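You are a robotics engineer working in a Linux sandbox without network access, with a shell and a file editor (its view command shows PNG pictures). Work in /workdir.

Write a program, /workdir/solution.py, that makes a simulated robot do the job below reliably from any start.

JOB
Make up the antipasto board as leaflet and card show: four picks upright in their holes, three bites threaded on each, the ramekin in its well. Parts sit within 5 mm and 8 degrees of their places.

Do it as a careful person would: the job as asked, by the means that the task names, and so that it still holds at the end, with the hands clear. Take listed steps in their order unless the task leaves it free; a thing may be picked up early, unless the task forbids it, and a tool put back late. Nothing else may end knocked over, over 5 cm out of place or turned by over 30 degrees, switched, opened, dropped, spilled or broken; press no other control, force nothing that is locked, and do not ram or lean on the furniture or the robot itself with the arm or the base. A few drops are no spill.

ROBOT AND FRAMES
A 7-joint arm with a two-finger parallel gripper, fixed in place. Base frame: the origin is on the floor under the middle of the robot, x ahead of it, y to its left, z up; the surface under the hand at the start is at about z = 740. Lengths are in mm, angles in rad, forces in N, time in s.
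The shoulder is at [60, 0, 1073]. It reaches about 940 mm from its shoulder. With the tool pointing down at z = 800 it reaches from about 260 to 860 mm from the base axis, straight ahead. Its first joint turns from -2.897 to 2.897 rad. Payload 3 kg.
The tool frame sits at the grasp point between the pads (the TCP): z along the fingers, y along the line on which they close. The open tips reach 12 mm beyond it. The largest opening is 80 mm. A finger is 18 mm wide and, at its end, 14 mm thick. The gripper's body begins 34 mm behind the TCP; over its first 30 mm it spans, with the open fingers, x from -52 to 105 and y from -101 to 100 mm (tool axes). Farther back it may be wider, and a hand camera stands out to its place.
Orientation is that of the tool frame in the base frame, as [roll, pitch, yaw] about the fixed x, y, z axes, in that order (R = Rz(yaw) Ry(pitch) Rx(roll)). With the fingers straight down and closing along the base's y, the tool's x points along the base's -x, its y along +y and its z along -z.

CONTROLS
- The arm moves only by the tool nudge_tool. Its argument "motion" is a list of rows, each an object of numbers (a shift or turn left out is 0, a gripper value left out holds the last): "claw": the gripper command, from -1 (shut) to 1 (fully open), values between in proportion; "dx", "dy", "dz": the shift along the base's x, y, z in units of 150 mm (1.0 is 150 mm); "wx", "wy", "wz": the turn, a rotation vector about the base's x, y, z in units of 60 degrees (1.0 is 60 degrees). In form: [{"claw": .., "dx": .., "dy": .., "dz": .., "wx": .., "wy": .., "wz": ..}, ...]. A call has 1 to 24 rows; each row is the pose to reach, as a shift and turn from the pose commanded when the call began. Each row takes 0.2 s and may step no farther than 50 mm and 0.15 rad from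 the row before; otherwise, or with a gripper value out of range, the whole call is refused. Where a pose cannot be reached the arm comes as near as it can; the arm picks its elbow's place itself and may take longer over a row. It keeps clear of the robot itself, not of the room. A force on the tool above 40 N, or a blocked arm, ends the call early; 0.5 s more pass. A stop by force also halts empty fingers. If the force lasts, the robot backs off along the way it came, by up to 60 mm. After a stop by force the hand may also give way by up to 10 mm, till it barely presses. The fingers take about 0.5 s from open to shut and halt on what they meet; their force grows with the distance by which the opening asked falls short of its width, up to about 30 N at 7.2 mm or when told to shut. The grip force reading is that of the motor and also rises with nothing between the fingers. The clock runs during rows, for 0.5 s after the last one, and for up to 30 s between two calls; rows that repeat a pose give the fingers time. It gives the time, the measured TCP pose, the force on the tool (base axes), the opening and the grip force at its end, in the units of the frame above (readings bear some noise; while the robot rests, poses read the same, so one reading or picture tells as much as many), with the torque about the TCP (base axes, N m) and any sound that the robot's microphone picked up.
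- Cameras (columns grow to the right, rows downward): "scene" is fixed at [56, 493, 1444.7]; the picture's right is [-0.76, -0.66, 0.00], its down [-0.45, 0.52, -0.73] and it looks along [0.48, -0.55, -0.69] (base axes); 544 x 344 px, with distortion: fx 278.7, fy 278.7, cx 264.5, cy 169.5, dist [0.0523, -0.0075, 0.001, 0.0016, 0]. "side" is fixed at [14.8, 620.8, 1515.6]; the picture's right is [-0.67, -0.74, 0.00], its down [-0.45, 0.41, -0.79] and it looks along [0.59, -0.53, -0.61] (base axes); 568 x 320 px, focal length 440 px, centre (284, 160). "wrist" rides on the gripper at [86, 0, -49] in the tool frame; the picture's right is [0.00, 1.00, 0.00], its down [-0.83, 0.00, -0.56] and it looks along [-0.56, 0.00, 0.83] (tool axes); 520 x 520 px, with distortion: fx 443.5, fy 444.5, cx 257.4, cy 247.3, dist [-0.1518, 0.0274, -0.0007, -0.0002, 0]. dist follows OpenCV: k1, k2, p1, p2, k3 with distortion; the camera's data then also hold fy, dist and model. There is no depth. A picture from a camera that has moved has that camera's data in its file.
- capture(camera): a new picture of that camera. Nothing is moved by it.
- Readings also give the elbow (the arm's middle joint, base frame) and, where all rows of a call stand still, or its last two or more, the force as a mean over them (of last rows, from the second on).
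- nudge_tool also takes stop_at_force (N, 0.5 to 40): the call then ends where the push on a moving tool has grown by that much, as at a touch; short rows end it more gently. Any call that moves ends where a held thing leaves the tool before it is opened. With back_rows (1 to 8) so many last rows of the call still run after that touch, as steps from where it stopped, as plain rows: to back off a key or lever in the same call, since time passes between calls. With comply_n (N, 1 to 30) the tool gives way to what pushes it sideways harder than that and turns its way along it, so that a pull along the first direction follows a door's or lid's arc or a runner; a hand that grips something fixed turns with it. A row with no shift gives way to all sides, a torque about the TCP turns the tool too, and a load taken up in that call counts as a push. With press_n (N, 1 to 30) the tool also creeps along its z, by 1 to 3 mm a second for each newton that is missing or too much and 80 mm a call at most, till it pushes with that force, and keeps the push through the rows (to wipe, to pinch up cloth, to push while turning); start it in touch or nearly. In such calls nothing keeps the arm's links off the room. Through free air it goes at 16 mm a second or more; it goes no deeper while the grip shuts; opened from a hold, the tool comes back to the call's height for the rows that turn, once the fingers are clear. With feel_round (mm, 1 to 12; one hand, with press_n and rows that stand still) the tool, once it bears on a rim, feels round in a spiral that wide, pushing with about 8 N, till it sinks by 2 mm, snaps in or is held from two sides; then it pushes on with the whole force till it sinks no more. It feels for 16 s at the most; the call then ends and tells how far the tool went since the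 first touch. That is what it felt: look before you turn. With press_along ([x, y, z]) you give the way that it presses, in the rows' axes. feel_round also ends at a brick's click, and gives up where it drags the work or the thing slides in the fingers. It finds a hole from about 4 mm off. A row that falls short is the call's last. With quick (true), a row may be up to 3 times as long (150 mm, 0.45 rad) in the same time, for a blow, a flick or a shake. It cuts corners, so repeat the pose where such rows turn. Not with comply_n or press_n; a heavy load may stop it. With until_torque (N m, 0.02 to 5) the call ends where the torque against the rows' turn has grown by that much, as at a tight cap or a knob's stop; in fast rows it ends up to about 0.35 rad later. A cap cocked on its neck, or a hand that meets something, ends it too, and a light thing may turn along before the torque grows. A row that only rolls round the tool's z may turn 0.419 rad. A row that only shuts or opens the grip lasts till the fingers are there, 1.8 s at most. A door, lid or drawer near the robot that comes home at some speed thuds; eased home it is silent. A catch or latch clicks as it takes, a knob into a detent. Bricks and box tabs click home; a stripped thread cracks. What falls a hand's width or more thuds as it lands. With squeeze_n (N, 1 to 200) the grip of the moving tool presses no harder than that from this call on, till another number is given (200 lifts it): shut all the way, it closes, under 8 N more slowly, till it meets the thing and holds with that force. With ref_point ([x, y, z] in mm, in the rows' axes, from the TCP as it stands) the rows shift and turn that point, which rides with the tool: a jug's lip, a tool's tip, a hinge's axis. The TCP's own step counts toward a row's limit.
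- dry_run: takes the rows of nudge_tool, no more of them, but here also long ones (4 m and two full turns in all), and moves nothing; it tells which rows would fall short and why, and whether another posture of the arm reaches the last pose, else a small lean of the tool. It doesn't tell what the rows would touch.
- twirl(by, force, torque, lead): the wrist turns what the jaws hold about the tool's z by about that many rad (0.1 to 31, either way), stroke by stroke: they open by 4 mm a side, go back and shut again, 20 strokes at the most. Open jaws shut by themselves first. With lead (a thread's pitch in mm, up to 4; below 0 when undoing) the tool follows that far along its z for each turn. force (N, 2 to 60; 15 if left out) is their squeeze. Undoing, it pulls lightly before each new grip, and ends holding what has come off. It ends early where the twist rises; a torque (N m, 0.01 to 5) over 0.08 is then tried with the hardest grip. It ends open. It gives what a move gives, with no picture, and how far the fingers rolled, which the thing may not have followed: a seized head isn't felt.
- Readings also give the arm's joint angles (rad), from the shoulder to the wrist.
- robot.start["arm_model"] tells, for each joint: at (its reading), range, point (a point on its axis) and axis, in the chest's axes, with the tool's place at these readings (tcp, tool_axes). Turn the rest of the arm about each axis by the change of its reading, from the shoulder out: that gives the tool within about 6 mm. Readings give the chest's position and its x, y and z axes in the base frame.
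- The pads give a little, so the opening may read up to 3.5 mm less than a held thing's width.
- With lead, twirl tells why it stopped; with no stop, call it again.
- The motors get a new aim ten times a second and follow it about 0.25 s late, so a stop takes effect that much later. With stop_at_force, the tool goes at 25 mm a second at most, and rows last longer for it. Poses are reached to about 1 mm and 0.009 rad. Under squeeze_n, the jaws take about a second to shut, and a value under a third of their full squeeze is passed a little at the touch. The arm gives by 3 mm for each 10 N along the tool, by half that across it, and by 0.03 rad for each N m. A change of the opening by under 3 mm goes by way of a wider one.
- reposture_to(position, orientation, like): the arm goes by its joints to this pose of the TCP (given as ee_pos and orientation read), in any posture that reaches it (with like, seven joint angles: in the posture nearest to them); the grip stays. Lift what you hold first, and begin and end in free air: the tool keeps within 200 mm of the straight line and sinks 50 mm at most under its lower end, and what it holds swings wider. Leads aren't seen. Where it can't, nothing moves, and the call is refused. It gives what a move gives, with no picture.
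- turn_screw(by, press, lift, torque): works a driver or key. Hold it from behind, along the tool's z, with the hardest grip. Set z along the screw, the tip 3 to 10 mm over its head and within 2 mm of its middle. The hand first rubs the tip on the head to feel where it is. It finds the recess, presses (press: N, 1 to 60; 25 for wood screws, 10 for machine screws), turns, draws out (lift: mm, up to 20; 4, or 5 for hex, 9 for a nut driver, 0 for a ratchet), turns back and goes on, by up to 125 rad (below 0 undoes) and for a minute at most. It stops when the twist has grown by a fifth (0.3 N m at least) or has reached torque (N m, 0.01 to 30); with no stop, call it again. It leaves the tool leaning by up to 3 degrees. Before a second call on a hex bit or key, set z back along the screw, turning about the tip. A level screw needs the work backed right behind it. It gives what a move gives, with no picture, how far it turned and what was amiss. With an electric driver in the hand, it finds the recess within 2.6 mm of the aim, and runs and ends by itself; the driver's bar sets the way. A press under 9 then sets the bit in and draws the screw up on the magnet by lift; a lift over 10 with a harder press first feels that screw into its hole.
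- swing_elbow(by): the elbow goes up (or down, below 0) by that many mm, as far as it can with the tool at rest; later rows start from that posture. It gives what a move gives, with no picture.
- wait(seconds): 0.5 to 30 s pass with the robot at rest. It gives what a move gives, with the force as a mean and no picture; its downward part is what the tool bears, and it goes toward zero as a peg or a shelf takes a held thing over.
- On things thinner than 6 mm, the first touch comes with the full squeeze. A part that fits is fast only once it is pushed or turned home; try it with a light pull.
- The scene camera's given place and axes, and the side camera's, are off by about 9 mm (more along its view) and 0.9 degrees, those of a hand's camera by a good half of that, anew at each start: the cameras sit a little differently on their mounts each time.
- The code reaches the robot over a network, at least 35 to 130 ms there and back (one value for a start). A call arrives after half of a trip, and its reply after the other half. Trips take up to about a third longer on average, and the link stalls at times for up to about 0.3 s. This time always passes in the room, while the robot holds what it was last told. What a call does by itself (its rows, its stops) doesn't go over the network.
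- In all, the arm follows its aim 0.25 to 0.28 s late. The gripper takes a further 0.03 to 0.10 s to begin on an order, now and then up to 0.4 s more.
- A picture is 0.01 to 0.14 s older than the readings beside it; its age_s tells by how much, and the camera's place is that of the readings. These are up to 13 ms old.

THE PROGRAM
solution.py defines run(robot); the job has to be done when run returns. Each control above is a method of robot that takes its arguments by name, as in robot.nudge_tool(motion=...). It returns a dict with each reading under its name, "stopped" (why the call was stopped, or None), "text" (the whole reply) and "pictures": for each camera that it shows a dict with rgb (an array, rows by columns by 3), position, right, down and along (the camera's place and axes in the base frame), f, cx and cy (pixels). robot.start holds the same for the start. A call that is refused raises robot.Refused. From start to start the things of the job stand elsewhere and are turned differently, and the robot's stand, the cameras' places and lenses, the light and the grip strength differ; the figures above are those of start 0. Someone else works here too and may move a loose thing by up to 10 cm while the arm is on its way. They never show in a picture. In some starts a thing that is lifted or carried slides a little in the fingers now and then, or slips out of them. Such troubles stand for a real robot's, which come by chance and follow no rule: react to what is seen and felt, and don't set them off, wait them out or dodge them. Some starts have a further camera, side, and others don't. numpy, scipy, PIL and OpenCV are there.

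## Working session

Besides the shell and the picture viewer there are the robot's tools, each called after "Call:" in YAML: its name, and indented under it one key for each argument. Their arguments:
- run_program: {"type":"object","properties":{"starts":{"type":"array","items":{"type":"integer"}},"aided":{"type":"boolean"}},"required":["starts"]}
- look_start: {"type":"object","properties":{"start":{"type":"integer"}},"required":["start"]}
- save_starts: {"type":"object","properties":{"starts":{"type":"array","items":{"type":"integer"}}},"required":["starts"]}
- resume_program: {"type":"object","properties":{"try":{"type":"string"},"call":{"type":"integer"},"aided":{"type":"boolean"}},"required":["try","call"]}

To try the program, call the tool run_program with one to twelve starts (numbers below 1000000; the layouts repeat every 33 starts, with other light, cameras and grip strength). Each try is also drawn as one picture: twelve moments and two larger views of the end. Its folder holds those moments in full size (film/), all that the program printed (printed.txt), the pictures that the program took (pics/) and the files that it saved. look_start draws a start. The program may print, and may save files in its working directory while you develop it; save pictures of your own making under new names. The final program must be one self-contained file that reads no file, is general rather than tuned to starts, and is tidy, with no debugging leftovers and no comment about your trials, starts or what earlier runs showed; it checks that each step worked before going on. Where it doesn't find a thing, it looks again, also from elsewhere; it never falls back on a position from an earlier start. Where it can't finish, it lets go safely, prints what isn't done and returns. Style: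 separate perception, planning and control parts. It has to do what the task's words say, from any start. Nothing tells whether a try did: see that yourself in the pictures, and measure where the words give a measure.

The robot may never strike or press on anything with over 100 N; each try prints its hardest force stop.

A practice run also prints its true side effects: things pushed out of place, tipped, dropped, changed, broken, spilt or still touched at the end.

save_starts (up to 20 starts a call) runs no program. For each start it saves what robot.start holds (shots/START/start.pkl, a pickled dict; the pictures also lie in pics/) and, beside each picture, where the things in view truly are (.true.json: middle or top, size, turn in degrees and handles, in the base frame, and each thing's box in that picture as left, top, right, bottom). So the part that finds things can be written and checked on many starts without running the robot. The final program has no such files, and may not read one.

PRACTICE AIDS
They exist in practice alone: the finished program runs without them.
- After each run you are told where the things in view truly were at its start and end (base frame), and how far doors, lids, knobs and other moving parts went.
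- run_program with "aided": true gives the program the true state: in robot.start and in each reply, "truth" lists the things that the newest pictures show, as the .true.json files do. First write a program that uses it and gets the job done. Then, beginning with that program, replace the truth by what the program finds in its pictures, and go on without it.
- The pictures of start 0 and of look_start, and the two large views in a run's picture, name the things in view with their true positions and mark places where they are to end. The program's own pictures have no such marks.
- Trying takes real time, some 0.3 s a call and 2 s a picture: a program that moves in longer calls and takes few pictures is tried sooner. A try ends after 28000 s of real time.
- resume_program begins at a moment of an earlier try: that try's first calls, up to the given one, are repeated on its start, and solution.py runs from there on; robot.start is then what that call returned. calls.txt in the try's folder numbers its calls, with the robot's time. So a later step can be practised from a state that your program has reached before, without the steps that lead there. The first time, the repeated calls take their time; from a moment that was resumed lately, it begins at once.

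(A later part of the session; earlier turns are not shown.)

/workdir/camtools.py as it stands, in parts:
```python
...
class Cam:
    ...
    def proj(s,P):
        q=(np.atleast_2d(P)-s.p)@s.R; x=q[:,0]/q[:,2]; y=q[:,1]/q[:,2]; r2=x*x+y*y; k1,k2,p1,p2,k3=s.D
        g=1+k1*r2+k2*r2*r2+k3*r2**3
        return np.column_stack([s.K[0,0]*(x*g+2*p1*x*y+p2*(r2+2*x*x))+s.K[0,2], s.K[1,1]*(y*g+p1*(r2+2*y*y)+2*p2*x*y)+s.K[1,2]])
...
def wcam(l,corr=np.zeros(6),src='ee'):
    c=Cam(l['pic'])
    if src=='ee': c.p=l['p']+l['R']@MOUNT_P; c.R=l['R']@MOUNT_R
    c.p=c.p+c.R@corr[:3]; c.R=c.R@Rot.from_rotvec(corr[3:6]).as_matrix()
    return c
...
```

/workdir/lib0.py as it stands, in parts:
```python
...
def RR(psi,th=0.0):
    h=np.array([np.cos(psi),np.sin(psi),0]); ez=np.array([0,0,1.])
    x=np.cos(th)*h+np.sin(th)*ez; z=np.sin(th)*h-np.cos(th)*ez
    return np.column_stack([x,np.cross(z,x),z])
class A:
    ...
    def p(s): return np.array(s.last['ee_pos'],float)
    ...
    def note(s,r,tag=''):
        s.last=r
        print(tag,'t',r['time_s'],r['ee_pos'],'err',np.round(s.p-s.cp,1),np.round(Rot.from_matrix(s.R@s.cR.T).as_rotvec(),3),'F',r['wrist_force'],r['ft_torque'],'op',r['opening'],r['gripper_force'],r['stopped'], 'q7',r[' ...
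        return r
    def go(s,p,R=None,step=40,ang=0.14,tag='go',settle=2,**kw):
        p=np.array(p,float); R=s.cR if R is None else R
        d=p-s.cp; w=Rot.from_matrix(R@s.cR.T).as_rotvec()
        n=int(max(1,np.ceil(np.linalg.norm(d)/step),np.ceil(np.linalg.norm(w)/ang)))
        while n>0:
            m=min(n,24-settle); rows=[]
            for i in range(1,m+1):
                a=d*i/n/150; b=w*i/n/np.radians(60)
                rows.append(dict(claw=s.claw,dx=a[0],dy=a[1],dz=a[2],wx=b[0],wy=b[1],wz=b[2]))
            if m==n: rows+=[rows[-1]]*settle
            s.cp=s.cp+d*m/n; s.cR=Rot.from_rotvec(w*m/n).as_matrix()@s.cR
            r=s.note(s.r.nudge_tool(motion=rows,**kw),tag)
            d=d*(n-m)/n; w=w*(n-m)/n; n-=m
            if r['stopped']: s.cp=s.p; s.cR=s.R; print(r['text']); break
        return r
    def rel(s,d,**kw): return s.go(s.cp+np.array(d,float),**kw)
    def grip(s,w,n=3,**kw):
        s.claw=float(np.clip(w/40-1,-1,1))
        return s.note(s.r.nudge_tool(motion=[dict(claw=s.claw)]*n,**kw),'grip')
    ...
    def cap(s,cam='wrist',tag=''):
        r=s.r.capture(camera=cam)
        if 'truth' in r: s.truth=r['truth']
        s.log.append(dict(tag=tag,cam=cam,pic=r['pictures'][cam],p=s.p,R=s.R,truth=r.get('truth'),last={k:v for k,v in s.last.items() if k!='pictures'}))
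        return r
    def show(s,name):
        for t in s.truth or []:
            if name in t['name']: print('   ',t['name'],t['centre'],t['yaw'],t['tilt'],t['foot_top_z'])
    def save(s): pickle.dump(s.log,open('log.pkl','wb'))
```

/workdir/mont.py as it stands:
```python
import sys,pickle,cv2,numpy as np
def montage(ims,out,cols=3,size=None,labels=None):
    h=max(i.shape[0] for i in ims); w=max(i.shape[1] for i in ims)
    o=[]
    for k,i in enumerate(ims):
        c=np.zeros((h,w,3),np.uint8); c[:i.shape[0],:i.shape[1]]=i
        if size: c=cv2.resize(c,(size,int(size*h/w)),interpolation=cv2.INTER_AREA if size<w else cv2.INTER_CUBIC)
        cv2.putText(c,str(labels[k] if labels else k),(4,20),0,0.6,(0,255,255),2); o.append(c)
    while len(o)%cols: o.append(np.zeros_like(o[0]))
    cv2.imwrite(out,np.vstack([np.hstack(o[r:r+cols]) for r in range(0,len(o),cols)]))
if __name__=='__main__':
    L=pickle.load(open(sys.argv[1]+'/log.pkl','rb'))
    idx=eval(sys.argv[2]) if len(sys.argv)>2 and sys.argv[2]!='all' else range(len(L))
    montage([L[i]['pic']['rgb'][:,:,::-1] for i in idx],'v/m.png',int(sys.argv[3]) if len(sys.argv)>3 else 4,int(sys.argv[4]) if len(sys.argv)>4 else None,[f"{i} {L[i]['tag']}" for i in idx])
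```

View /workdir/v/m.png

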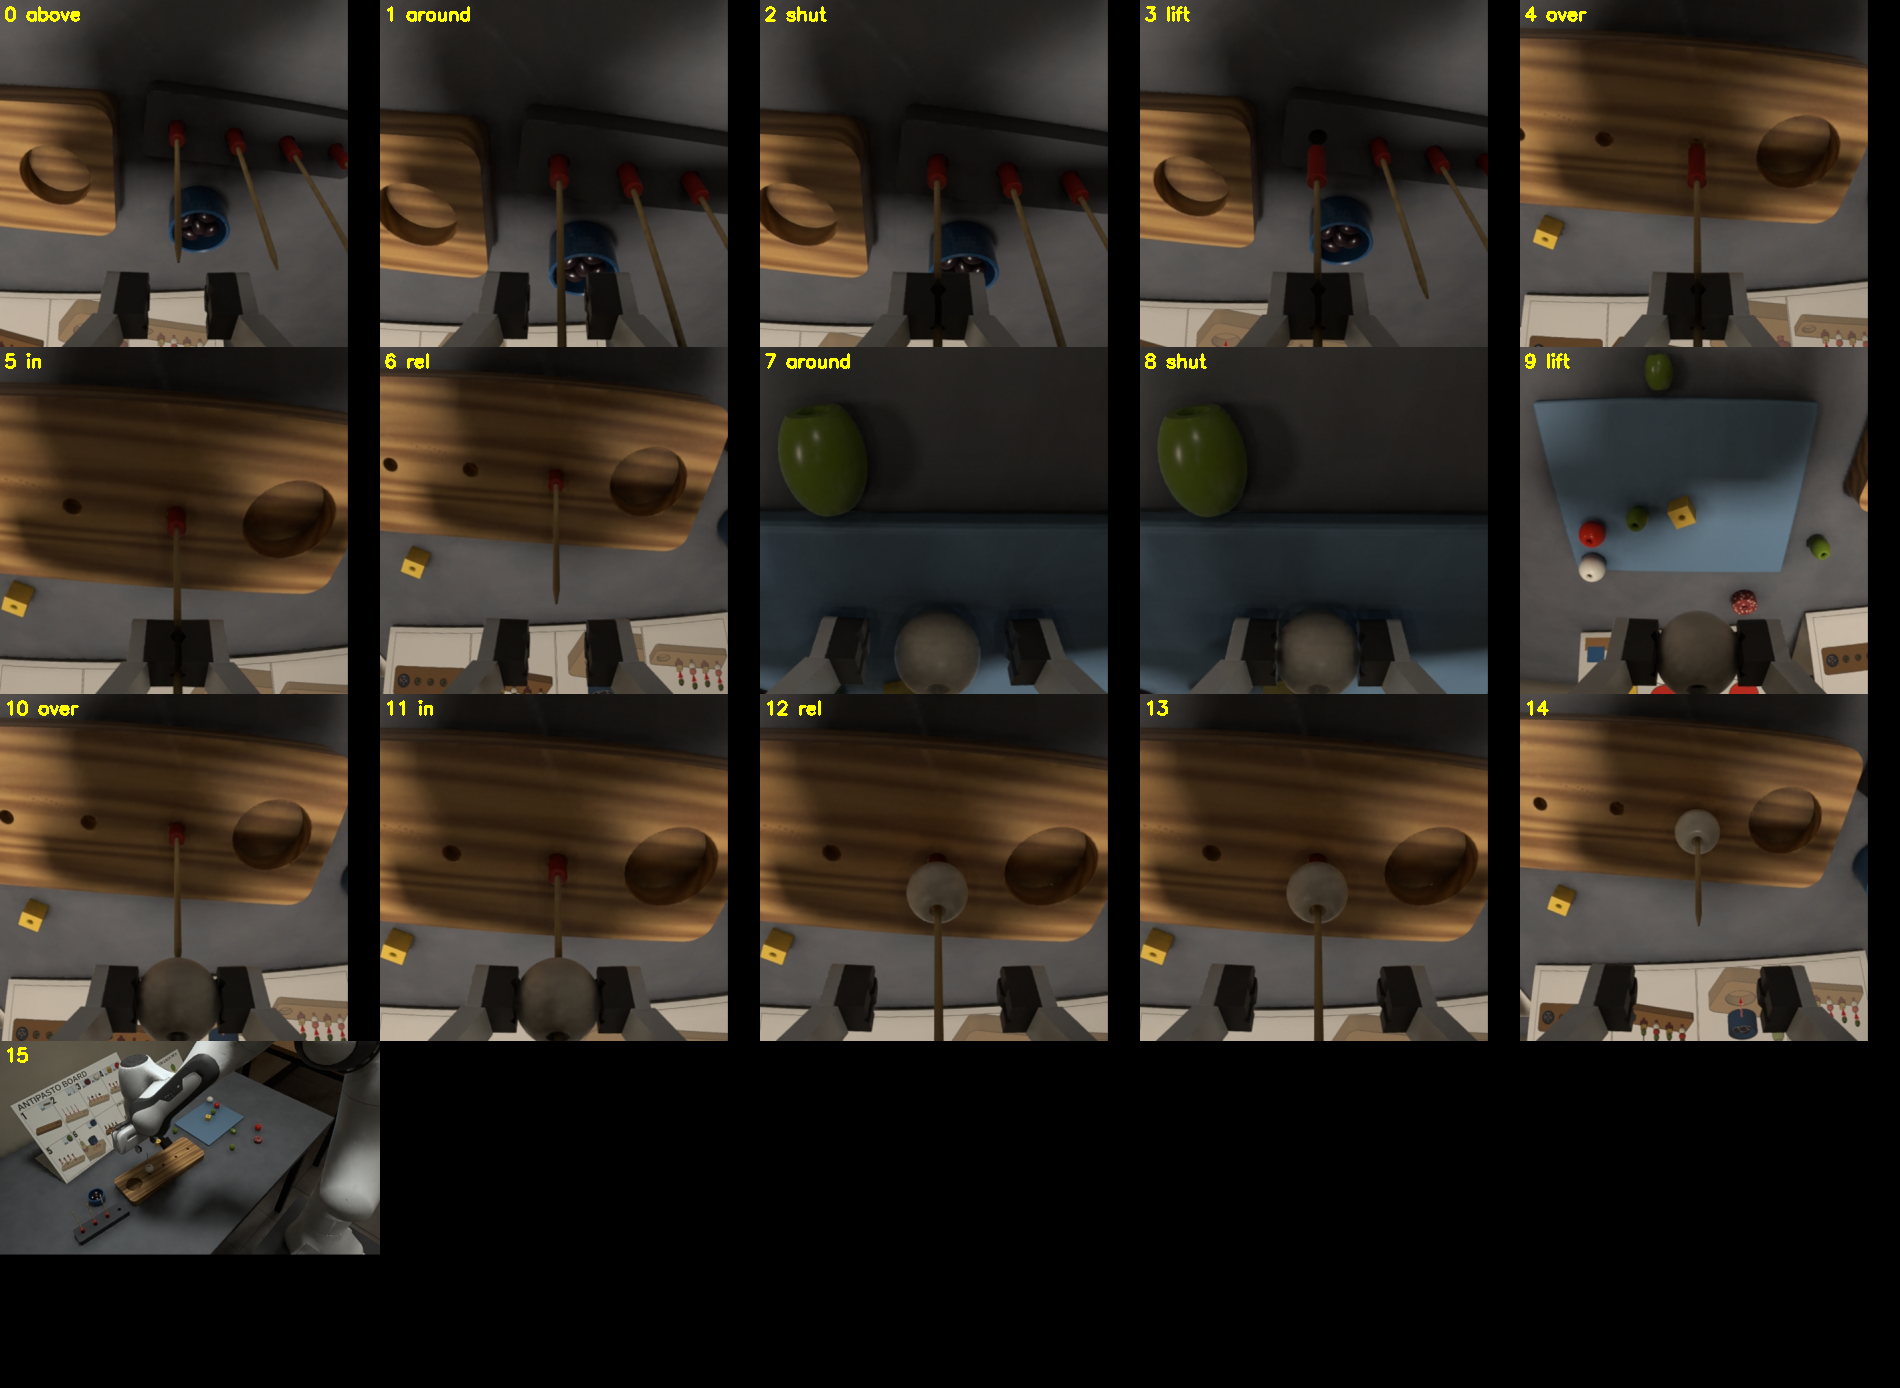

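```bash
cd /workdir; python3 - <<'E'
import pickle,cv2,numpy as np
from camtools import *
from mont import montage
np.set_printoptions(precision=2,suppress=True,linewidth=200)
L=pickle.load(open('runs/005_start14/log.pkl','rb')); x=np.load('cal14_ee.npy')
L6=pickle.load(open('runs/006_start14/log.pkl','rb'))
ims=[]
for l,w in ((L[10],80),(L[13],40),(L[12],20),(L[11],0),(L6[1],20),(L6[4],2.1)):
    c=wcam(l,x[:6]); im=cv2.resize(np.clip(l['pic']['rgb'][360:,:,::-1]*2.2,0,255).astype(np.uint8),None,fx=1.8,fy=1.8,interpolation=cv2.INTER_CUBIC)
    def dr(P,col):
        uv=(c.proj(l['p']+np.array(P)@l['R'].T)-[0,360]+.5)*1.8-.5
        cv2.polylines(im,[cv2.convexHull(np.int32(uv*16))],True,col,1,cv2.LINE_AA,4)
    for s in (1,-1):
        dr([[a,s*(w/2+b),z] for a in(-9,9) for b,z in((0,12),(14,12),(0,-9),(17,-9))],(0,255,0))
        dr([[a,s*(w/2+b),z] for a in(-10.5,10.5) for b,z in((8,-9),(17,-9),(12,-34),(27,-34))],(0,255,255))
    dr([[0,0,0],[0,.2,0],[0,0,.2]],(0,0,255))
    ims.append(im)
montage(ims,'v/m.png',2)
E
```

```text
(no output)
```

View /workdir/v/m.png

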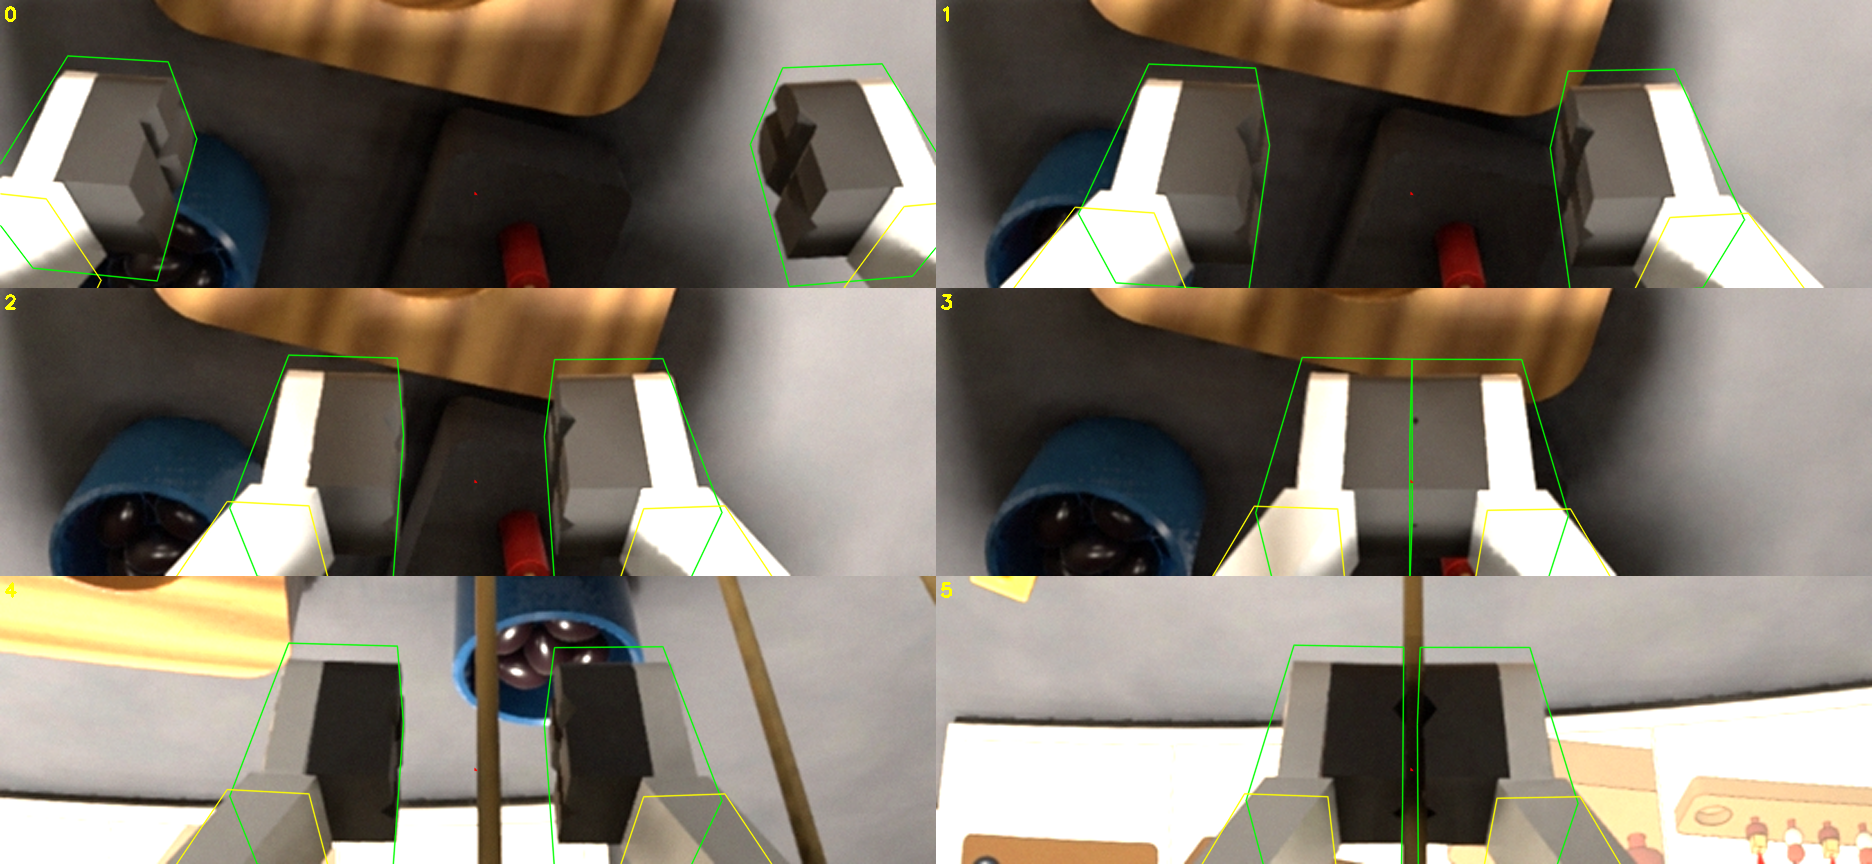

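```bash
cd /workdir; cat > exp4.py <<'E'
def run(robot):
    a=A(robot)
    H=[[559.6,-8.3],[564.07,49.6],[568.5,107.55],[573.0,165.3]]
    def exact(p,R=None,n=4):
        a.go(p,R)
        for _ in range(n):
            e=np.array(p)-a.p
            if np.linalg.norm(e[:2])<0.35: break
            a.rel(e,tag='fix',settle=1)
    a.go([541,322,1000],RR(np.pi)); a.grip(20)
    a.go([541,322,895])
    for d in ([0,0,0],[0,0,0],[.3,0,0],[.3,0,0],[.3,0,0],[-1,0,0],[0,.5,0],[0,.5,0],[0,-1,0],[0,0,-3],[0,0,-3],[0,0,-3]): a.rel(d,tag=str(d),settle=0)
    exact([541,322,853])
    a.grip(0)
    a.rel([0,0,140]); a.go(H[3]+[1000]); 
    for off in ([0,0],[1,0],[2,0],[3,0],[0,1],[0,2],[0,3]):
        print('OFF',off)
        exact(list(np.array(H[3])+off)+[879]); 
        a.rel([0,0,-30],step=3,stop_at_force=3,tag='INS'); a.rel([0,0,30],step=10,tag='up')
    a.cap(); a.show('pick')
    exact(H[3]+[880])
    a.rel([0,0,-35],step=3,stop_at_force=3); a.cap(tag='in'); a.show('pick')
    a.grip(20); a.rel([0,0,85]); a.grip(50); a.go([572,-192,930]); exact([572,-192,764])
    a.grip(0,squeeze_n=15); a.rel([0,0,170]); a.go(H[3]+[930])
    for off in ([2,0],[3,0],[4,0],[0,2],[0,3],[0,4],[0,5]):
        print('OFF',off)
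        exact(list(np.array(H[3])+off)+[899]); 
        a.rel([0,0,-30],step=3,stop_at_force=3,tag='INS'); a.cap(tag=str(off)); a.show('mozz'); a.show('pick'); a.go([a.cp[0],a.cp[1],899],step=10,tag='up')
    a.save()
E
sed -i "s/; print(r\['text'\]); break/; break/; s/'q7',r\['joint angles'\]\[6\]/r['joint angles']/" lib0.py
cat lib0.py exp4.py > solution.py
```

```text
(no output)
```

Call:
run_program:
  starts: [14]
  aided: true

```text
start 14: the program ran to its end; ended at 155 s after 126 calls; force stops 0; side effects: sk mozzarella is still touched; picture: runs/007_start14/film.png
truly, at the start (base frame, mm): antipasto board middle [569.0, 117.0, 756.0], turned 86.0 degrees; cocktail pick middle [556.0, 441.0, 812.0], turned -98.0 degrees; cocktail pick middle [551.0, 402.0, 812.0], turned -98.0 degrees; cocktail pick middle [546.0, 362.0, 812.0], turned -98.0 degrees; cocktail pick middle [541.0, 322.0, 812.0], turned -98.0 degrees; olive ramekin middle [633.0, 342.0, 757.0], turned -161.0 degrees; mozzarella ball middle [701.0, -302.0, 762.0], turned 3.0 degrees; cherry tomato middle [447.0, -307.0, 752.0], turned -148.0 degrees; green olive middle [508.0, -221.0, 750.0], turned -88.0 degrees; salami chunk middle [772.0, -129.0, 748.0], turned -159.0 degrees; cheese cube middle [678.0, 31.0, 750.0], turned 151.0 degrees; green olive middle [677.0, -58.0, 752.0], turned -119.0 degrees; mozzarella ball middle [572.0, -192.0, 762.0], turned 88.0 degrees; cherry tomato middle [654.0, -293.0, 762.0], turned -90.0 degrees; green olive middle [634.0, -246.0, 762.0], turned 102.0 degrees; salami chunk middle [408.0, -248.0, 748.0], turned 19.0 degrees
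truly, at the end (base frame, mm): antipasto board middle [569.0, 117.0, 756.0], turned 86.0 degrees; cocktail pick middle [556.0, 441.0, 812.0], turned -98.0 degrees; cocktail pick middle [551.0, 402.0, 812.0], turned -98.0 degrees; cocktail pick middle [546.0, 362.0, 812.0], turned -98.0 degrees; cocktail pick middle [573.0, 165.0, 816.0], turned -112.0 degrees; olive ramekin middle [633.0, 342.0, 757.0], turned -161.0 degrees; mozzarella ball middle [701.0, -302.0, 762.0], turned 3.0 degrees; cherry tomato middle [447.0, -307.0, 752.0], turned -148.0 degrees; green olive middle [508.0, -221.0, 750.0], turned -88.0 degrees; salami chunk middle [772.0, -129.0, 748.0], turned -159.0 degrees; cheese cube middle [678.0, 31.0, 750.0], turned 151.0 degrees; green olive middle [677.0, -58.0, 752.0], turned -119.0 degrees; mozzarella ball middle [574.0, 170.0, 898.0], turned 88.0 degrees; cherry tomato middle [654.0, -293.0, 762.0], turned -90.0 degrees; green olive middle [634.0, -246.0, 762.0], turned 102.0 degrees; salami chunk middle [408.0, -248.0, 748.0], turned 19.0 degrees
pick [573.0, 167.0, 817.0] -112.0 1 [754.0, 879.0]
up t 146.4 [572.8, 169.3, 898.5] err [-0.2  1.  -0.5] [0. 0. 0.] F [0.9, -0.1, -0.5] [0.0, -0.04, 0.01] op 27.4 14.1 None [0.195, 0.237, 0.122, 2.255, -0.047, 0.654, 0.351]
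OFF [0, 4]
go t 147.6 [572.4, 170.2, 899.4] err [-0.6  0.9  0.4] [0. 0. 0.] F [0.1, -0.1, 0.4] [0.0, 0.02, -0.03] op 27.4 14.6 None [0.197, 0.236, 0.124, 2.255, -0.047, 0.656, 0.353]
fix t 148.6 [572.9, 169.4, 899.5] err [-0.7  1.   0.9] [0. 0. 0.] F [-0.2, -0.3, -0.2] [0.02, 0.02, 0.0] op 27.4 14.9 None [0.195, 0.236, 0.122, 2.253, -0.045, 0.656, 0.351]
INS t 150.1 [572.6, 168.7, 891.5] err [-1.   0.3 22.9] [0. 0. 0.] F [1.8, 0.5, 0.4] [0.01, 0.01, 0.0] op 27.4 14.7 stopped in row 5: the force on the tool changed by as much as was asked; the commanded pose now lies on the row's line, as far along as the tool got [0.195, 0.251, 0.12, 2.257, -0.049, 0.637, 0.353]
    mozzarella ball [701.0, -302.0, 762.0] 3.0 0 [750.0, 775.0]
    mozzarella ball [573.0, 169.0, 891.0] 88.0 3 [877.0, 904.0]
    cocktail pick [556.0, 441.0, 812.0] -98.0 0 [750.0, 875.0]
    cocktail pick [551.0, 402.0, 812.0] -98.0 0 [750.0, 875.0]
    cocktail pick [546.0, 362.0, 812.0] -98.0 0 [750.0, 875.0]
    cocktail pick [573.0, 166.0, 817.0] -112.0 0 [754.0, 879.0]
up t 151.4 [572.9, 168.7, 900.0] err [0.3 0.  1. ] [0. 0. 0.] F [-0.2, -0.8, 0.9] [0.01, 0.0, 0.0] op 27.4 14.3 None [0.195, 0.234, 0.122, 2.255, -0.045, 0.656, 0.349]
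OFF [0, 5]
go t 152.6 [573.1, 170.1, 899.8] err [ 0.1 -0.2  0.8] [0. 0. 0.] F [0.1, -1.0, 0.1] [-0.02, 0.03, 0.03] op 27.4 14.6 None [0.197, 0.236, 0.122, 2.253, -0.045, 0.656, 0.353]
INS t 154.2 [573.4, 170.3, 892.4] err [ 0.4  0.  23.4] [0. 0. 0.] F [1.3, -0.7, 1.9] [-0.04, -0.01, 0.0] op 27.4 14.6 stopped in row 5: the force on the tool changed by as much as was asked; the commanded pose now lies on the row's line, as far along as the tool got [0.197, 0.251, 0.12, 2.253, -0.051, 0.641, 0.354]
    mozzarella ball [701.0, -302.0, 762.0] 3.0 0 [750.0, 775.0]
    mozzarella ball [574.0, 170.0, 891.0] 88.0 3 [878.0, 904.0]
    cocktail pick [556.0, 441.0, 812.0] -98.0 0 [750.0, 875.0]
    cocktail pick [551.0, 402.0, 812.0] -98.0 0 [750.0, 875.0]
    cocktail pick [546.0, 362.0, 812.0] -98.0 0 [750.0, 875.0]
    cocktail pick [573.0, 165.0, 816.0] -112.0 0 [754.0, 879.0]
up t 155.4 [573.2, 170.2, 898.4] err [-0.2 -0.1 -0.6] [0. 0. 0.] F [-0.2, 1.0, -0.2] [0.04, 0.01, -0.01] op 27.4 14.3 None [0.197, 0.239, 0.122, 2.251, -0.047, 0.654, 0.353]
```

```bash
cd /workdir; grep -v -e '55[16].0, 4' -e '546.0, 362' -e '701.0, -302' runs/007_start14/printed.txt | sed -E 's/ \[-?0\.[0-9]+, 0\.[0-9]+, 0\..*$//; s/: the force on.*//; s/\] \[[^]]*\] F/] F/; s/\] \[[^]]*\] op/] op/' | cut -c1-130 | head -135 | awk '{print}' | cut -c1-105
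```

```text
go t 4.0 [540.1, 323.5, 999.2] err [-0.9  1.5 -0.8] F [0.1, 0.4, -0.3] op 80.0 0.0 None
grip t 5.6 [540.2, 323.3, 999.3] err [-0.8  1.3 -0.7] F [0.1, -1.1, -0.1] op 19.9 0.2 None
go t 7.2 [541.4, 322.0, 895.3] err [0.4 0.  0.3] F [0.1, 0.2, -0.5] op 19.9 0.0 None
[0, 0, 0] t 8.0 [541.4, 322.0, 895.4] err [0.4 0.  0.4] F [0.0, -0.3, -0.8] op 19.9 0.0 None
[0, 0, 0] t 8.8 [541.4, 322.0, 895.4] err [0.4 0.  0.4] F [0.9, 0.2, -0.8] op 19.9 0.0 None
[0.3, 0, 0] t 9.5 [541.4, 322.0, 895.4] err [0.1 0.  0.4] F
[0.3, 0, 0] t 10.4 [541.4, 322.0, 895.4] err [-0.2  0.   0.4] F [-1.1, 0.7, -0.3]
[0.3, 0, 0] t 11.2 [542.3, 322.6, 895.2] err [0.4 0.6 0.2] F [-0.9, -0.3, -0.8] op 19.9 0.0 None
[-1, 0, 0] t 12.0 [541.4, 321.9, 895.6] err [ 0.5 -0.1  0.6] F
[0, 0.5, 0] t 12.8 [540.7, 323.0, 895.3] err [-0.2  0.5  0.3] F
[0, 0.5, 0] t 13.6 [540.8, 322.9, 895.3] err [-0.1 -0.1  0.3] F [-0.2, 0.2, -0.1]
[0, -1, 0] t 14.4 [540.0, 322.2, 895.5] err [-0.9  0.2  0.5] F [0.3, -0.6, 0.8] op 19.9 0.0 None
[0, 0, -3] t 15.2 [540.7, 321.4, 892.3] err [-0.2 -0.6  0.3] F [-0.2, 1.0, -0.1] op 19.9 0.1 None
[0, 0, -3] t 16.0 [540.6, 321.6, 889.5] err [-0.3 -0.4  0.5] F [-0.8, -0.5, -0.2] op 19.9 0.1 None
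[0, 0, -3] t 16.8 [540.9, 321.8, 885.7] err [ 0.  -0.2 -0.3] F [-0.1, -0.3, 0.1] op 19.9 0.1 None
go t 17.9 [540.9, 320.5, 853.4] err [-0.1 -1.5  0.4] F [0.1, 0.2, -0.6]
fix t 18.9 [540.6, 322.3, 852.7] err [-0.5 -1.2  0.1] F [-0.6, -1.3, 0.6] op 19.9 0.0 None
fix t 19.9 [540.7, 322.3, 852.8] err [-0.8 -0.9 -0.1] F [-0.3, -0.3, 0.2]
fix t 20.9 [541.4, 323.0, 853.9] err [-0.4  0.1  0.8] F
fix t 21.9 [541.2, 321.3, 852.6] err [-0.2 -0.6  0.4] F
grip t 23.3 [541.2, 321.4, 852.1] err [-0.2 -0.5 -0.1] F [0.4, -1.0, -0.2] op 2.2 37.7 None
go t 25.1 [539.1, 322.3, 990.2] err [-2.3  0.4 -2. ] F [-0.7, 0.6, -0.4] op 2.2 38.3 None
go t 26.9 [570.7, 164.4, 998.8] err [-2.3 -0.9 -1.2] F [0.3, -0.4, 0.1] op 2.1 38.1 None
OFF [0, 0]
go t 28.7 [572.6, 164.4, 878.1] err [-0.4 -0.9 -0.9] F [0.8, 0.6, -0.2] op 2.1 38.3 None
fix t 29.7 [573.2, 165.9, 879.2] err [-0.2 -0.3 -0.7] F [0.6, 0.1, -0.4] op 2.1 37.6 None
fix t 30.7 [573.2, 165.9, 879.1] err [ 0.   0.3 -0.6] F
fix t 31.7 [573.6, 165.1, 879.3] err [ 0.6  0.1 -0.3] F [0.7, 0.2, -0.1]
fix t 32.7 [572.8, 164.8, 879.1] err [ 0.4 -0.4 -0.2] F [-0.2, -0.5, -0.6] op 2.1 38.0 None
INS t 35.2 [572.2, 165.0, 856.2] err [-0.2 -0.2  6.9] F [2.3, 0.0, 1.3] op 2.1 37.9 stopped in row 10
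up t 36.8 [571.8, 165.3, 887.1] err [-0.4  0.3  0.9] F
OFF [1, 0]
go t 38.0 [574.6, 165.5, 879.7] err [0.6 0.2 0.7] F [-0.7, 0.2, -0.4]
fix t 39.0 [573.6, 165.0, 878.6] err [ 0.2 -0.1  0.3] F [-0.6, 0.4, -0.6]
fix t 40.0 [574.5, 165.6, 878.7] err [0.7 0.2 0. ] F [-0.4, -0.6, 0.1] op 2.1 38.0 None
fix t 40.9 [573.5, 164.9, 879.2] err [ 0.2 -0.2  0.2] F [-0.8, 0.0, -0.3]
fix t 42.0 [574.3, 165.3, 878.9] err [ 0.5 -0.2  0.1] F [0.7, 0.8, -0.2] op 2.1 38.0 None
INS t 43.3 [574.5, 165.5, 874.2] err [ 0.7 -0.  25.4] F [-0.6, -0.7, 0.0] op 2.1 38.0 stopped in row 4
up t 45.1 [573.6, 165.3, 904.3] err [-0.9 -0.2  0.1] F [-0.1, 1.1, 0.3]
OFF [2, 0]
go t 46.3 [573.7, 165.5, 878.8] err [-1.3  0.2 -0.2] F [-0.1, 0.4, -0.1] op 2.1 37.9 None
fix t 47.2 [574.9, 164.9, 878.7] err [-1.4 -0.2 -0.5] F
fix t 48.2 [575.5, 165.5, 878.8] err [-0.9 -0.  -0.7] F [0.1, -0.9, -0.4] op 2.1 38.3 None
fix t 49.2 [575.7, 165.5, 879.9] err [-0.2  0.2  0.2] F [0.0, 0.7, -0.6] op 2.1 38.0 None
fix t 50.2 [574.2, 165.8, 879.0] err [-1.   0.7  0.2] F [-0.1, -0.3, -0.1]
INS t 51.5 [574.5, 166.1, 874.1] err [-0.7  1.  25.3] F
up t 53.1 [574.1, 164.5, 904.5] err [-0.4 -1.6  0.4] F
OFF [3, 0]
go t 54.2 [576.2, 164.3, 880.5] err [ 0.2 -1.   1.5] F [0.4, -0.3, 0.1]
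fix t 55.2 [575.6, 165.5, 878.2] err [-0.2 -0.8  0.7] F [1.1, -0.1, 0.4]
fix t 56.2 [576.4, 165.5, 878.9] err [ 0.2 -0.6  0.6] F [-0.4, 0.8, -0.8] op 2.1 38.2 None
fix t 57.2 [575.6, 164.8, 879.2] err [-0.2 -1.1  0.8] F [-0.5, -0.6, -0.1]
fix t 58.2 [576.5, 165.6, 878.8] err [ 0.3 -0.8  0.6] F
INS t 59.5 [576.6, 165.6, 874.3] err [ 0.4 -0.8 26.1] F
up t 61.2 [576.6, 164.9, 903.6] err [ 0.  -0.7 -0.7] F
OFF [0, 1]
go t 62.4 [572.4, 165.4, 879.4] err [-0.6 -0.9  0.4] F
fix t 63.4 [573.0, 165.6, 878.3] err [-0.6 -1.6 -0.3] F [0.2, 0.3, -0.5] op 2.1 38.0 None
fix t 64.3 [573.3, 167.4, 879.5] err [-0.3 -0.5  0.2] F
fix t 65.5 [572.9, 165.9, 878.4] err [-0.4 -0.9 -0.4] F
fix t 66.5 [572.5, 166.9, 878.6] err [-0.9 -0.3 -0.8] F [-0.3, -0.6, 0.1] op 2.1 37.6 None
INS t 67.8 [572.5, 166.1, 872.3] err [-0.9 -1.1 22.9] F
up t 69.4 [572.7, 166.9, 903.3] err [0.2 0.8 1. ] F [0.3, -0.4, -0.2]
OFF [0, 2]
go t 70.6 [573.0, 167.2, 878.8] err [ 0.  -0.1 -0.2] F
INS t 71.9 [573.9, 168.6, 874.3] err [ 0.9  1.3 25.3] F [0.6, -0.1, 0.7] op 2.1 37.8 stopped in row 3
up t 73.5 [573.9, 168.1, 903.9] err [ 0.  -0.5 -0.4] F [0.3, -0.5, -0.2] op 2.1 38.0 None
OFF [0, 3]
go t 74.7 [572.9, 168.8, 878.4] err [-0.1  0.5 -0.6] F [-0.2, -0.1, -0.1] op 2.1 37.9 None
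fix t 75.7 [572.6, 167.4, 879.5] err [-0.5 -0.4 -0.1] F [-0.1, -0.2, -0.9]
fix t 76.7 [573.5, 168.5, 878.8] err [ 0.  -0.2 -0.3] F [-0.6, 0.0, -0.9] op 2.1 38.1 None
fix t 77.7 [573.3, 168.4, 880.0] err [ 0.3 -0.1  0.7] F [-0.4, -0.8, 1.1] op 2.1 37.3 None
INS t 79.0 [573.6, 168.5, 874.2] err [ 0.6 -0.  24.9] F [-0.3, -0.2, 0.8]
up t 80.6 [572.1, 167.7, 903.8] err [-1.5 -0.8 -0.4] F [-0.2, 0.3, -0.1] op 2.1 37.9 None
    cocktail pick [572.0, 168.0, 864.0] -113.0 1 [801.0, 926.0]
go t 81.9 [571.6, 163.8, 879.4] err [-1.4 -1.5 -0.6] F [-0.7, -0.2, -0.3] op 2.1 38.1 None
fix t 82.9 [572.1, 165.8, 879.6] err [-2.3 -1.  -1. ] F [0.1, -0.2, -0.2] op 2.1 38.7 None
fix t 83.9 [573.9, 164.9, 880.8] err [-1.4 -1.4 -0.2] F [0.2, -0.2, 0.6] op 2.1 38.3 None
fix t 84.9 [573.1, 165.9, 880.7] err [-1.3 -0.8  0.5] F [0.2, 0.7, -0.1] op 2.1 37.9 None
fix t 85.9 [573.1, 165.9, 879.5] err [-1.2 -0.2  0. ] F
go t 88.6 [573.5, 165.8, 856.2] err [-0.8 -0.3 11.7] F [0.2, -1.4, 0.6]
    cocktail pick [573.0, 166.0, 817.0] -113.0 0 [754.0, 879.0]
grip t 90.0 [573.5, 165.8, 856.2] err [0. 0. 0.] F [0.3, -0.4, 0.0] op 20.2 0.1 None
go t 91.6 [572.7, 164.0, 940.4] err [-0.8 -1.8 -0.8] F
grip t 93.0 [572.7, 164.0, 940.3] err [-0.8 -1.8 -0.9] F [0.1, -0.7, 0.0]
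go t 95.8 [573.9, -192.6, 928.9] err [ 1.9 -0.6 -1.1] F [0.4, 0.2, -0.7]
go t 97.8 [572.6, -191.3, 763.6] err [ 0.6  0.7 -0.4] F [0.5, -0.3, 0.5]
fix t 98.8 [571.9, -191.8, 763.8] err [ 0.5  0.9 -0.6] F [0.6, -0.4, 0.6] op 50.3 0.1 None [-0.251, 0.567
grip t 101.2 [571.2, -192.1, 763.8] err [-0.2  0.6 -0.6] F [0.6, 0.3, -0.6] op 27.4 14.9 None [-0.251, 0.
go t 103.2 [570.6, -190.1, 933.9] err [-0.8  2.6 -0.5] F [0.8, -0.7, 0.1] op 27.4 14.8 None [-0.206, 0.18
go t 105.9 [572.1, 165.3, 928.7] err [-0.9  0.  -1.3] F [0.5, -0.1, 0.2] op 27.4 15.0 None
OFF [2, 0]
go t 107.1 [574.9, 166.1, 897.6] err [-0.1  0.8 -1.4] F
fix t 108.1 [574.4, 164.8, 898.6] err [-0.7  0.3 -1.8] F [0.3, 0.6, -0.9]
fix t 109.1 [575.9, 164.5, 899.5] err [ 0.2 -0.5 -1.3] F [0.6, -1.0, -0.2] op 27.4 15.1 None
fix t 110.1 [575.4, 165.7, 899.6] err [ 0.6 -0.1 -0.7] F [-0.1, -0.5, -0.3] op 27.4 14.2 None
fix t 111.1 [574.6, 164.6, 899.6] err [ 0.2 -0.8 -0.1] F [0.7, -0.6, 0.0] op 27.4 14.2 None
INS t 114.0 [573.2, 165.7, 869.1] err [-1.2  0.3 -0.6] F [0.5, -0.3, 0.3]
    mozzarella ball [574.0, 166.0, 868.0] 88.0 0 [855.0, 880.0]
    cocktail pick [574.0, 166.0, 816.0] -112.0 0 [754.0, 879.0]
up t 115.7 [574.1, 165.5, 897.8] err [-0.3  0.1 -1.2] F [0.1, -1.0, -0.7] op 27.4 14.7 None
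OFF [3, 0]
go t 116.9 [576.2, 165.0, 897.8] err [ 0.2 -0.3 -1.2] F [0.4, -0.6, -1.0] op 27.4 14.5 None
fix t 117.9 [576.4, 165.2, 899.0] err [ 0.6 -0.4 -1.2] F [-0.1, -0.1, -0.3] op 27.4 14.9 None
fix t 119.0 [575.7, 166.1, 898.6] err [ 0.3  0.4 -1.6] F
fix t 119.9 [575.6, 164.7, 899.9] err [-0.1 -0.2 -0.7] F [0.5, -0.3, 0.5]
fix t 120.9 [576.4, 165.2, 898.7] err [ 0.3 -0.3 -1. ] F [-0.4, -0.1, 0.4]
INS t 123.9 [576.6, 165.5, 868.8] err [ 0.5 -0.  -0.9] F
    mozzarella ball [577.0, 165.0, 868.0] 88.0 0 [855.0, 880.0]
    cocktail pick [575.0, 166.0, 817.0] -112.0 2 [754.0, 879.0]
up t 125.6 [575.9, 165.4, 897.7] err [-0.2 -0.1 -1.3] F
OFF [4, 0]
go t 126.8 [575.9, 165.3, 897.6] err [-1.1  0.  -1.4] F
fix t 127.8 [577.5, 165.2, 899.3] err [-0.6 -0.1 -1.1] F [0.1, -0.2, -0.4]
fix t 128.8 [576.7, 166.0, 899.3] err [-0.9  0.6 -0.8] F [-0.3, -0.2, 0.0] op 27.4 14.9 None
fix t 129.8 [577.5, 165.3, 899.4] err [-0.4  0.6 -0.4] F [0.2, 0.7, -0.6] op 27.4 14.1 None
fix t 130.8 [577.5, 165.3, 899.4] err [ 0.1  0.6 -0. ] F [-0.3, -0.6, 0.1]
INS t 132.2 [577.7, 164.5, 892.3] err [ 0.3 -0.2 22.9] F [-0.1, 0.2, -0.2] op 27.4 15.0 stopped in row 4
    mozzarella ball [578.0, 165.0, 891.0] 88.0 3 [878.0, 904.0]
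    cocktail pick [573.0, 166.0, 816.0] -112.0 0 [754.0, 879.0]
up t 133.6 [578.1, 163.7, 898.5] err [ 0.4 -0.8 -0.5] F [0.3, -0.7, 0.3]
OFF [0, 2]
go t 134.8 [573.4, 166.5, 898.3] err [ 0.4 -0.8 -0.7] F [0.1, -0.4, -1.1] op 27.4 14.5 None
fix t 135.7 [572.8, 167.4, 899.8] err [ 0.2 -0.7  0.1] F [0.6, -1.2, -0.3]
INS t 138.7 [571.4, 168.4, 870.4] err [-1.2  0.3  0.7] F [-0.4, -0.3, -1.0]
    mozzarella ball [572.0, 168.0, 869.0] 88.0 3 [856.0, 882.0]
    cocktail pick [573.0, 167.0, 817.0] -112.0 1 [754.0, 879.0]
up t 140.5 [571.9, 167.7, 899.5] err [-0.7 -0.4  0.5] F [0.3, 0.0, -0.8] op 27.4 14.2 None
OFF [0, 3]
go t 141.7 [573.0, 168.4, 899.3] err [0.  0.1 0.3] F [0.4, -0.6, -0.8]
INS t 144.7 [572.8, 168.4, 868.8] err [-0.2  0.1 -0.2] F [-1.1, -0.5, -0.1]
    mozzarella ball [574.0, 168.0, 868.0] 88.0 3 [855.0, 881.0]
    cocktail pick [573.0, 167.0, 817.0] -112.0 1 [754.0, 879.0]
up t 146.4 [572.8, 169.3, 898.5] err [-0.2  1.  -0.5] F [0.9, -0.1, -0.5] op 27.4 14.1 None
OFF [0, 4]
```

```bash
cd /workdir; mkdir -p src; cat > kin_test.py <<'E'
import numpy as np, pickle
from scipy.spatial.transform import Rotation as Rot
np.set_printoptions(precision=3,suppress=True,linewidth=200)
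class Kin:
    def __init__(s,start):
        m=start['arm_model']; c=np.array(start['chest position'])
        s.q0=np.array(m['at']); s.pt=np.array(m['point'])+c; s.ax=np.array(m['axis']); s.ax/=np.linalg.norm(s.ax,axis=1)[:,None]
        s.tcp=np.array(m['tcp'])+c; s.R0=np.array(m['tool_axes']).T; s.lim=np.array(m['range'])
    def fk(s,q):
        R=np.eye(3); t=np.zeros(3); P=[];A=[]
        for i in range(7):
            P.append(R@s.pt[i]+t); A.append(R@s.ax[i])
            Ri=Rot.from_rotvec(s.ax[i]*(q[i]-s.q0[i])).as_matrix(); t=t+R@(s.pt[i]-Ri@s.pt[i]); R=R@Ri
        return R@s.tcp+t,R@s.R0,np.array(P),np.array(A)
    def step(s,q,p,R,W):
        for _ in range(4):
            a,Ra,P,A=s.fk(q); e=np.r_[(p-a)/1000,Rot.from_matrix(R@Ra.T).as_rotvec()]
            J=np.vstack([np.cross(A,(a-P)/1000).T,A.T]); q=q+W*(J.T@np.linalg.solve((J*W)@J.T+1e-5*np.eye(6),e))
        return q
for run,st in (('004_start0',0),('006_start14',14),('005_start14',14)):
    k=Kin(pickle.load(open(f'shots/{st}/start.pkl','rb')))
    import re
    if run.startswith('004'):
        Q=[eval(l[l.rindex('['):]) for l in open(f'runs/{run}/printed.txt') if l.startswith('go t')]
    else: Q=[l['last']['joint angles'] for l in pickle.load(open(f'runs/{run}/log.pkl','rb'))]
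    q=k.q0
    for qn in Q:
        qn=np.array(qn); a,Ra,_,_=k.fk(q); b,Rb,P,_=k.fk(qn); w=Rot.from_matrix(Rb@Ra.T).as_rotvec(); x=q.copy()
        if np.linalg.norm(a-b)<50 and np.linalg.norm(w)<.1: q=qn; continue
        for t in np.linspace(0,1,15)[1:]: x=k.step(x,a+(b-a)*t,Rot.from_rotvec(w*t).as_matrix()@Ra,np.ones(7))
        print(run,b.round(),qn,x-qn); q=qn
print(k.fk(np.zeros(7))[2:],k.fk(np.zeros(7))[:2])
E
python3 kin_test.py
```

```text
004_start0 [ 599. -198.  900.] [ 0.304  0.398 -0.668  2.117  0.363  0.742 -0.599] [ 0.028  0.009 -0.029 -0.001  0.02   0.005 -0.014]
004_start0 [ 589. -208.  792.] [ 0.175  0.621 -0.52   2.105  0.581  0.557 -0.77 ] [-0.013 -0.005  0.013  0.001 -0.015 -0.005  0.009]
004_start0 [ 719. -376.  787.] [-0.223  1.119 -0.466  1.141  0.503  0.995 -0.733] [ 0.014  0.007 -0.024 -0.002  0.026  0.006 -0.01 ]
004_start0 [ 524. -179.  796.] [ 0.243  0.471 -0.532  2.365  0.599  0.417 -0.792] [-0.026 -0.007  0.023  0.003 -0.026 -0.007  0.018]
004_start0 [598. 102. 897.] [ 0.799  0.316 -0.611  2.217  0.293  0.688 -0.016] [ 0.019  0.004 -0.019 -0.001  0.011  0.002 -0.008]
004_start0 [682. 121. 809.] [ 0.642  0.709 -0.473  1.855  0.48   0.698 -0.11 ] [-0.01  -0.003  0.011  0.001 -0.011 -0.003  0.007]
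004_start0 [647. 249. 808.] [ 0.834  0.71  -0.454  1.85   0.468  0.681  0.105] [-0.001 -0.     0.002  0.    -0.002 -0.     0.001]
004_start0 [651. 149. 950.] [ 1.025  0.311 -0.733  2.306  0.274  0.136  0.101] [ 0.017  0.005 -0.014 -0.002  0.028  0.002 -0.021]
004_start0 [543. 302. 950.] [ 1.834  0.393 -1.204  2.414  0.171  0.192  0.571] [-0.01  -0.01   0.005  0.001 -0.038 -0.002  0.028]
004_start0 [557. 438. 888.] [ 1.569  0.698 -0.819  2.03   0.295  0.3    0.688] [ 0.006  0.004 -0.005 -0.001  0.014  0.002 -0.01 ]
004_start0 [604. 399. 903.] [ 1.11   0.649 -0.56   1.696  0.429  0.911  0.37 ] [ 0.013  0.005 -0.016 -0.001  0.013  0.004 -0.007]
006_start14 [541. 323. 895.] [ 0.367  0.344  0.227  2.11  -0.117  0.7    0.67 ] [ 0.056 -0.004 -0.057  0.001  0.03  -0.002 -0.02 ]
006_start14 [573. 165. 881.] [ 0.192  0.271  0.117  2.264 -0.054  0.609  0.349] [-0.038  0.001  0.038 -0.    -0.018  0.001  0.012]
006_start14 [ 571. -192.  765.] [-0.251  0.562 -0.093  2.196  0.131  0.389 -0.452] [-0.087 -0.003  0.075  0.002 -0.106 -0.003  0.075]
006_start14 [ 568. -191.  935.] [-0.209  0.173 -0.152  2.231  0.038  0.742 -0.389] [ 0.003  0.    -0.003 -0.     0.001  0.    -0.001]
006_start14 [573. 166. 895.] [ 0.187  0.243  0.124  2.26  -0.051  0.641  0.347] [ 0.016 -0.    -0.015  0.     0.006 -0.    -0.004]
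006_start14 [574. 165. 916.] [ 0.183  0.201  0.127  2.253 -0.04   0.689  0.339] [ 0.001 -0.    -0.001  0.     0.    -0.    -0.   ]
005_start14 [ 425.  117. 1070.] [ 0.185 -0.51   0.117  2.578  0.065  1.072  0.257] [ 0.012  0.001 -0.011  0.    -0.006 -0.     0.005]
005_start14 [519. 116. 930.] [ 0.138  0.005  0.11   2.473 -0.002  0.663  0.248] [ 0.002 -0.    -0.002 -0.     0.    -0.    -0.   ]
005_start14 [574. 216. 995.] [ 0.26   0.119  0.14   2.126 -0.023  0.904  1.981] [-0.002  0.     0.002 -0.    -0.     0.     0.   ]
005_start14 [ 599.  138. 1012.] [ 1.627  1.473 -1.827  2.206  1.56   1.573  2.072] [-1.429 -1.481  1.875  0.12  -1.485 -1.008  0.78 ]
005_start14 [ 529.  116. 1011.] [ 1.963  1.421 -1.826  2.611  1.765  1.281  1.915] [-0.036  0.141 -0.007  0.006  0.06   0.129  0.025]
005_start14 [530. 115. 883.] [ 1.915  1.374 -1.463  2.613  2.101  1.096  1.778] [ 0.009  0.07  -0.003  0.007  0.021  0.055  0.03 ]
005_start14 [ 571.  109. 1013.] [ 1.445  1.19  -1.785  2.161  1.471  1.857  0.686] [-0.001  0.003 -0.001 -0.     0.002  0.002 -0.   ]
005_start14 [ 592.  130. 1013.] [ 1.255  1.143 -1.587  1.644  0.939  1.97  -0.607] [-0.     0.003 -0.002 -0.     0.002  0.002 -0.001]
005_start14 [ 572.  149. 1014.] [ 1.754  1.114 -1.63   2.061  0.681  1.274 -1.93 ] [-0.     0.002 -0.001 -0.     0.002  0.001 -0.001]
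005_start14 [571.  29. 993.] [ 1.567  0.766 -1.656  2.246  0.906  1.154 -2.325] [ 0.    -0.001  0.     0.    -0.001 -0.001  0.001]
005_start14 [573. 247. 856.] [ 1.679  1.23  -1.299  1.923  0.831  1.161 -1.714] [ 0.     0.001 -0.001 -0.     0.001  0.001 -0.   ]
(array([[  59.9  ,    0.   , 1073.1  ],
       [  59.9  ,    0.   , 1073.1  ],
       [  59.868,    0.025, 1389.164],
       [ 142.407,    0.073, 1389.138],
       [  59.901,   -0.096, 1773.134],
       [  59.901,   -0.096, 1773.134],
       [ -28.148,   -0.068, 1880.129]]), array([[ 0.,  0.,  1.],
       [-0.,  1.,  0.],
       [-0.,  0.,  1.],
       [-0.,  1.,  0.],
       [-0., -0.,  1.],
       [-0.,  1.,  0.],
       [-0., -0.,  1.]])) (array([ -28.157,   -0.065, 1980.129]), array([[ 1., -0., -0.],
       [ 0.,  1., -0.],
       [ 0.,  0.,  1.]]))
```

```bash
cd /workdir; cat > exp5.py <<'E'
def run(robot):
    a=A(robot)
    a.log.append(dict(tag='start',cam='wrist',pic=robot.start['pictures']['wrist'],p=a.p,R=a.R,truth=a.truth,last={}))
    az0=np.arctan2(a.p[1],a.p[0]-60)
    def at(az): return [60+400*np.cos(az),400*np.sin(az),1130],RR(az+np.pi,0.05)
    a.go(*at(az0))
    b=[t for t in a.truth if 'antip' in t['name']] or [dict(centre=[500,300,0])]
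    mid=np.arctan2(b[0]['centre'][1],b[0]['centre'][0]-60)-0.1
    az=az0
    for k in (-2,-1,0,1,2):
        g=mid+k*0.48
        while abs(g-az)>0.7: az+=0.6*np.sign(g-az); a.go(*at(az),settle=0)
        az=g; a.go(*at(az),settle=1); a.cap(tag=f'{az:.2f}')
    a.save()
E
cat lib0.py exp5.py > solution.py
```

```text
(no output)
```

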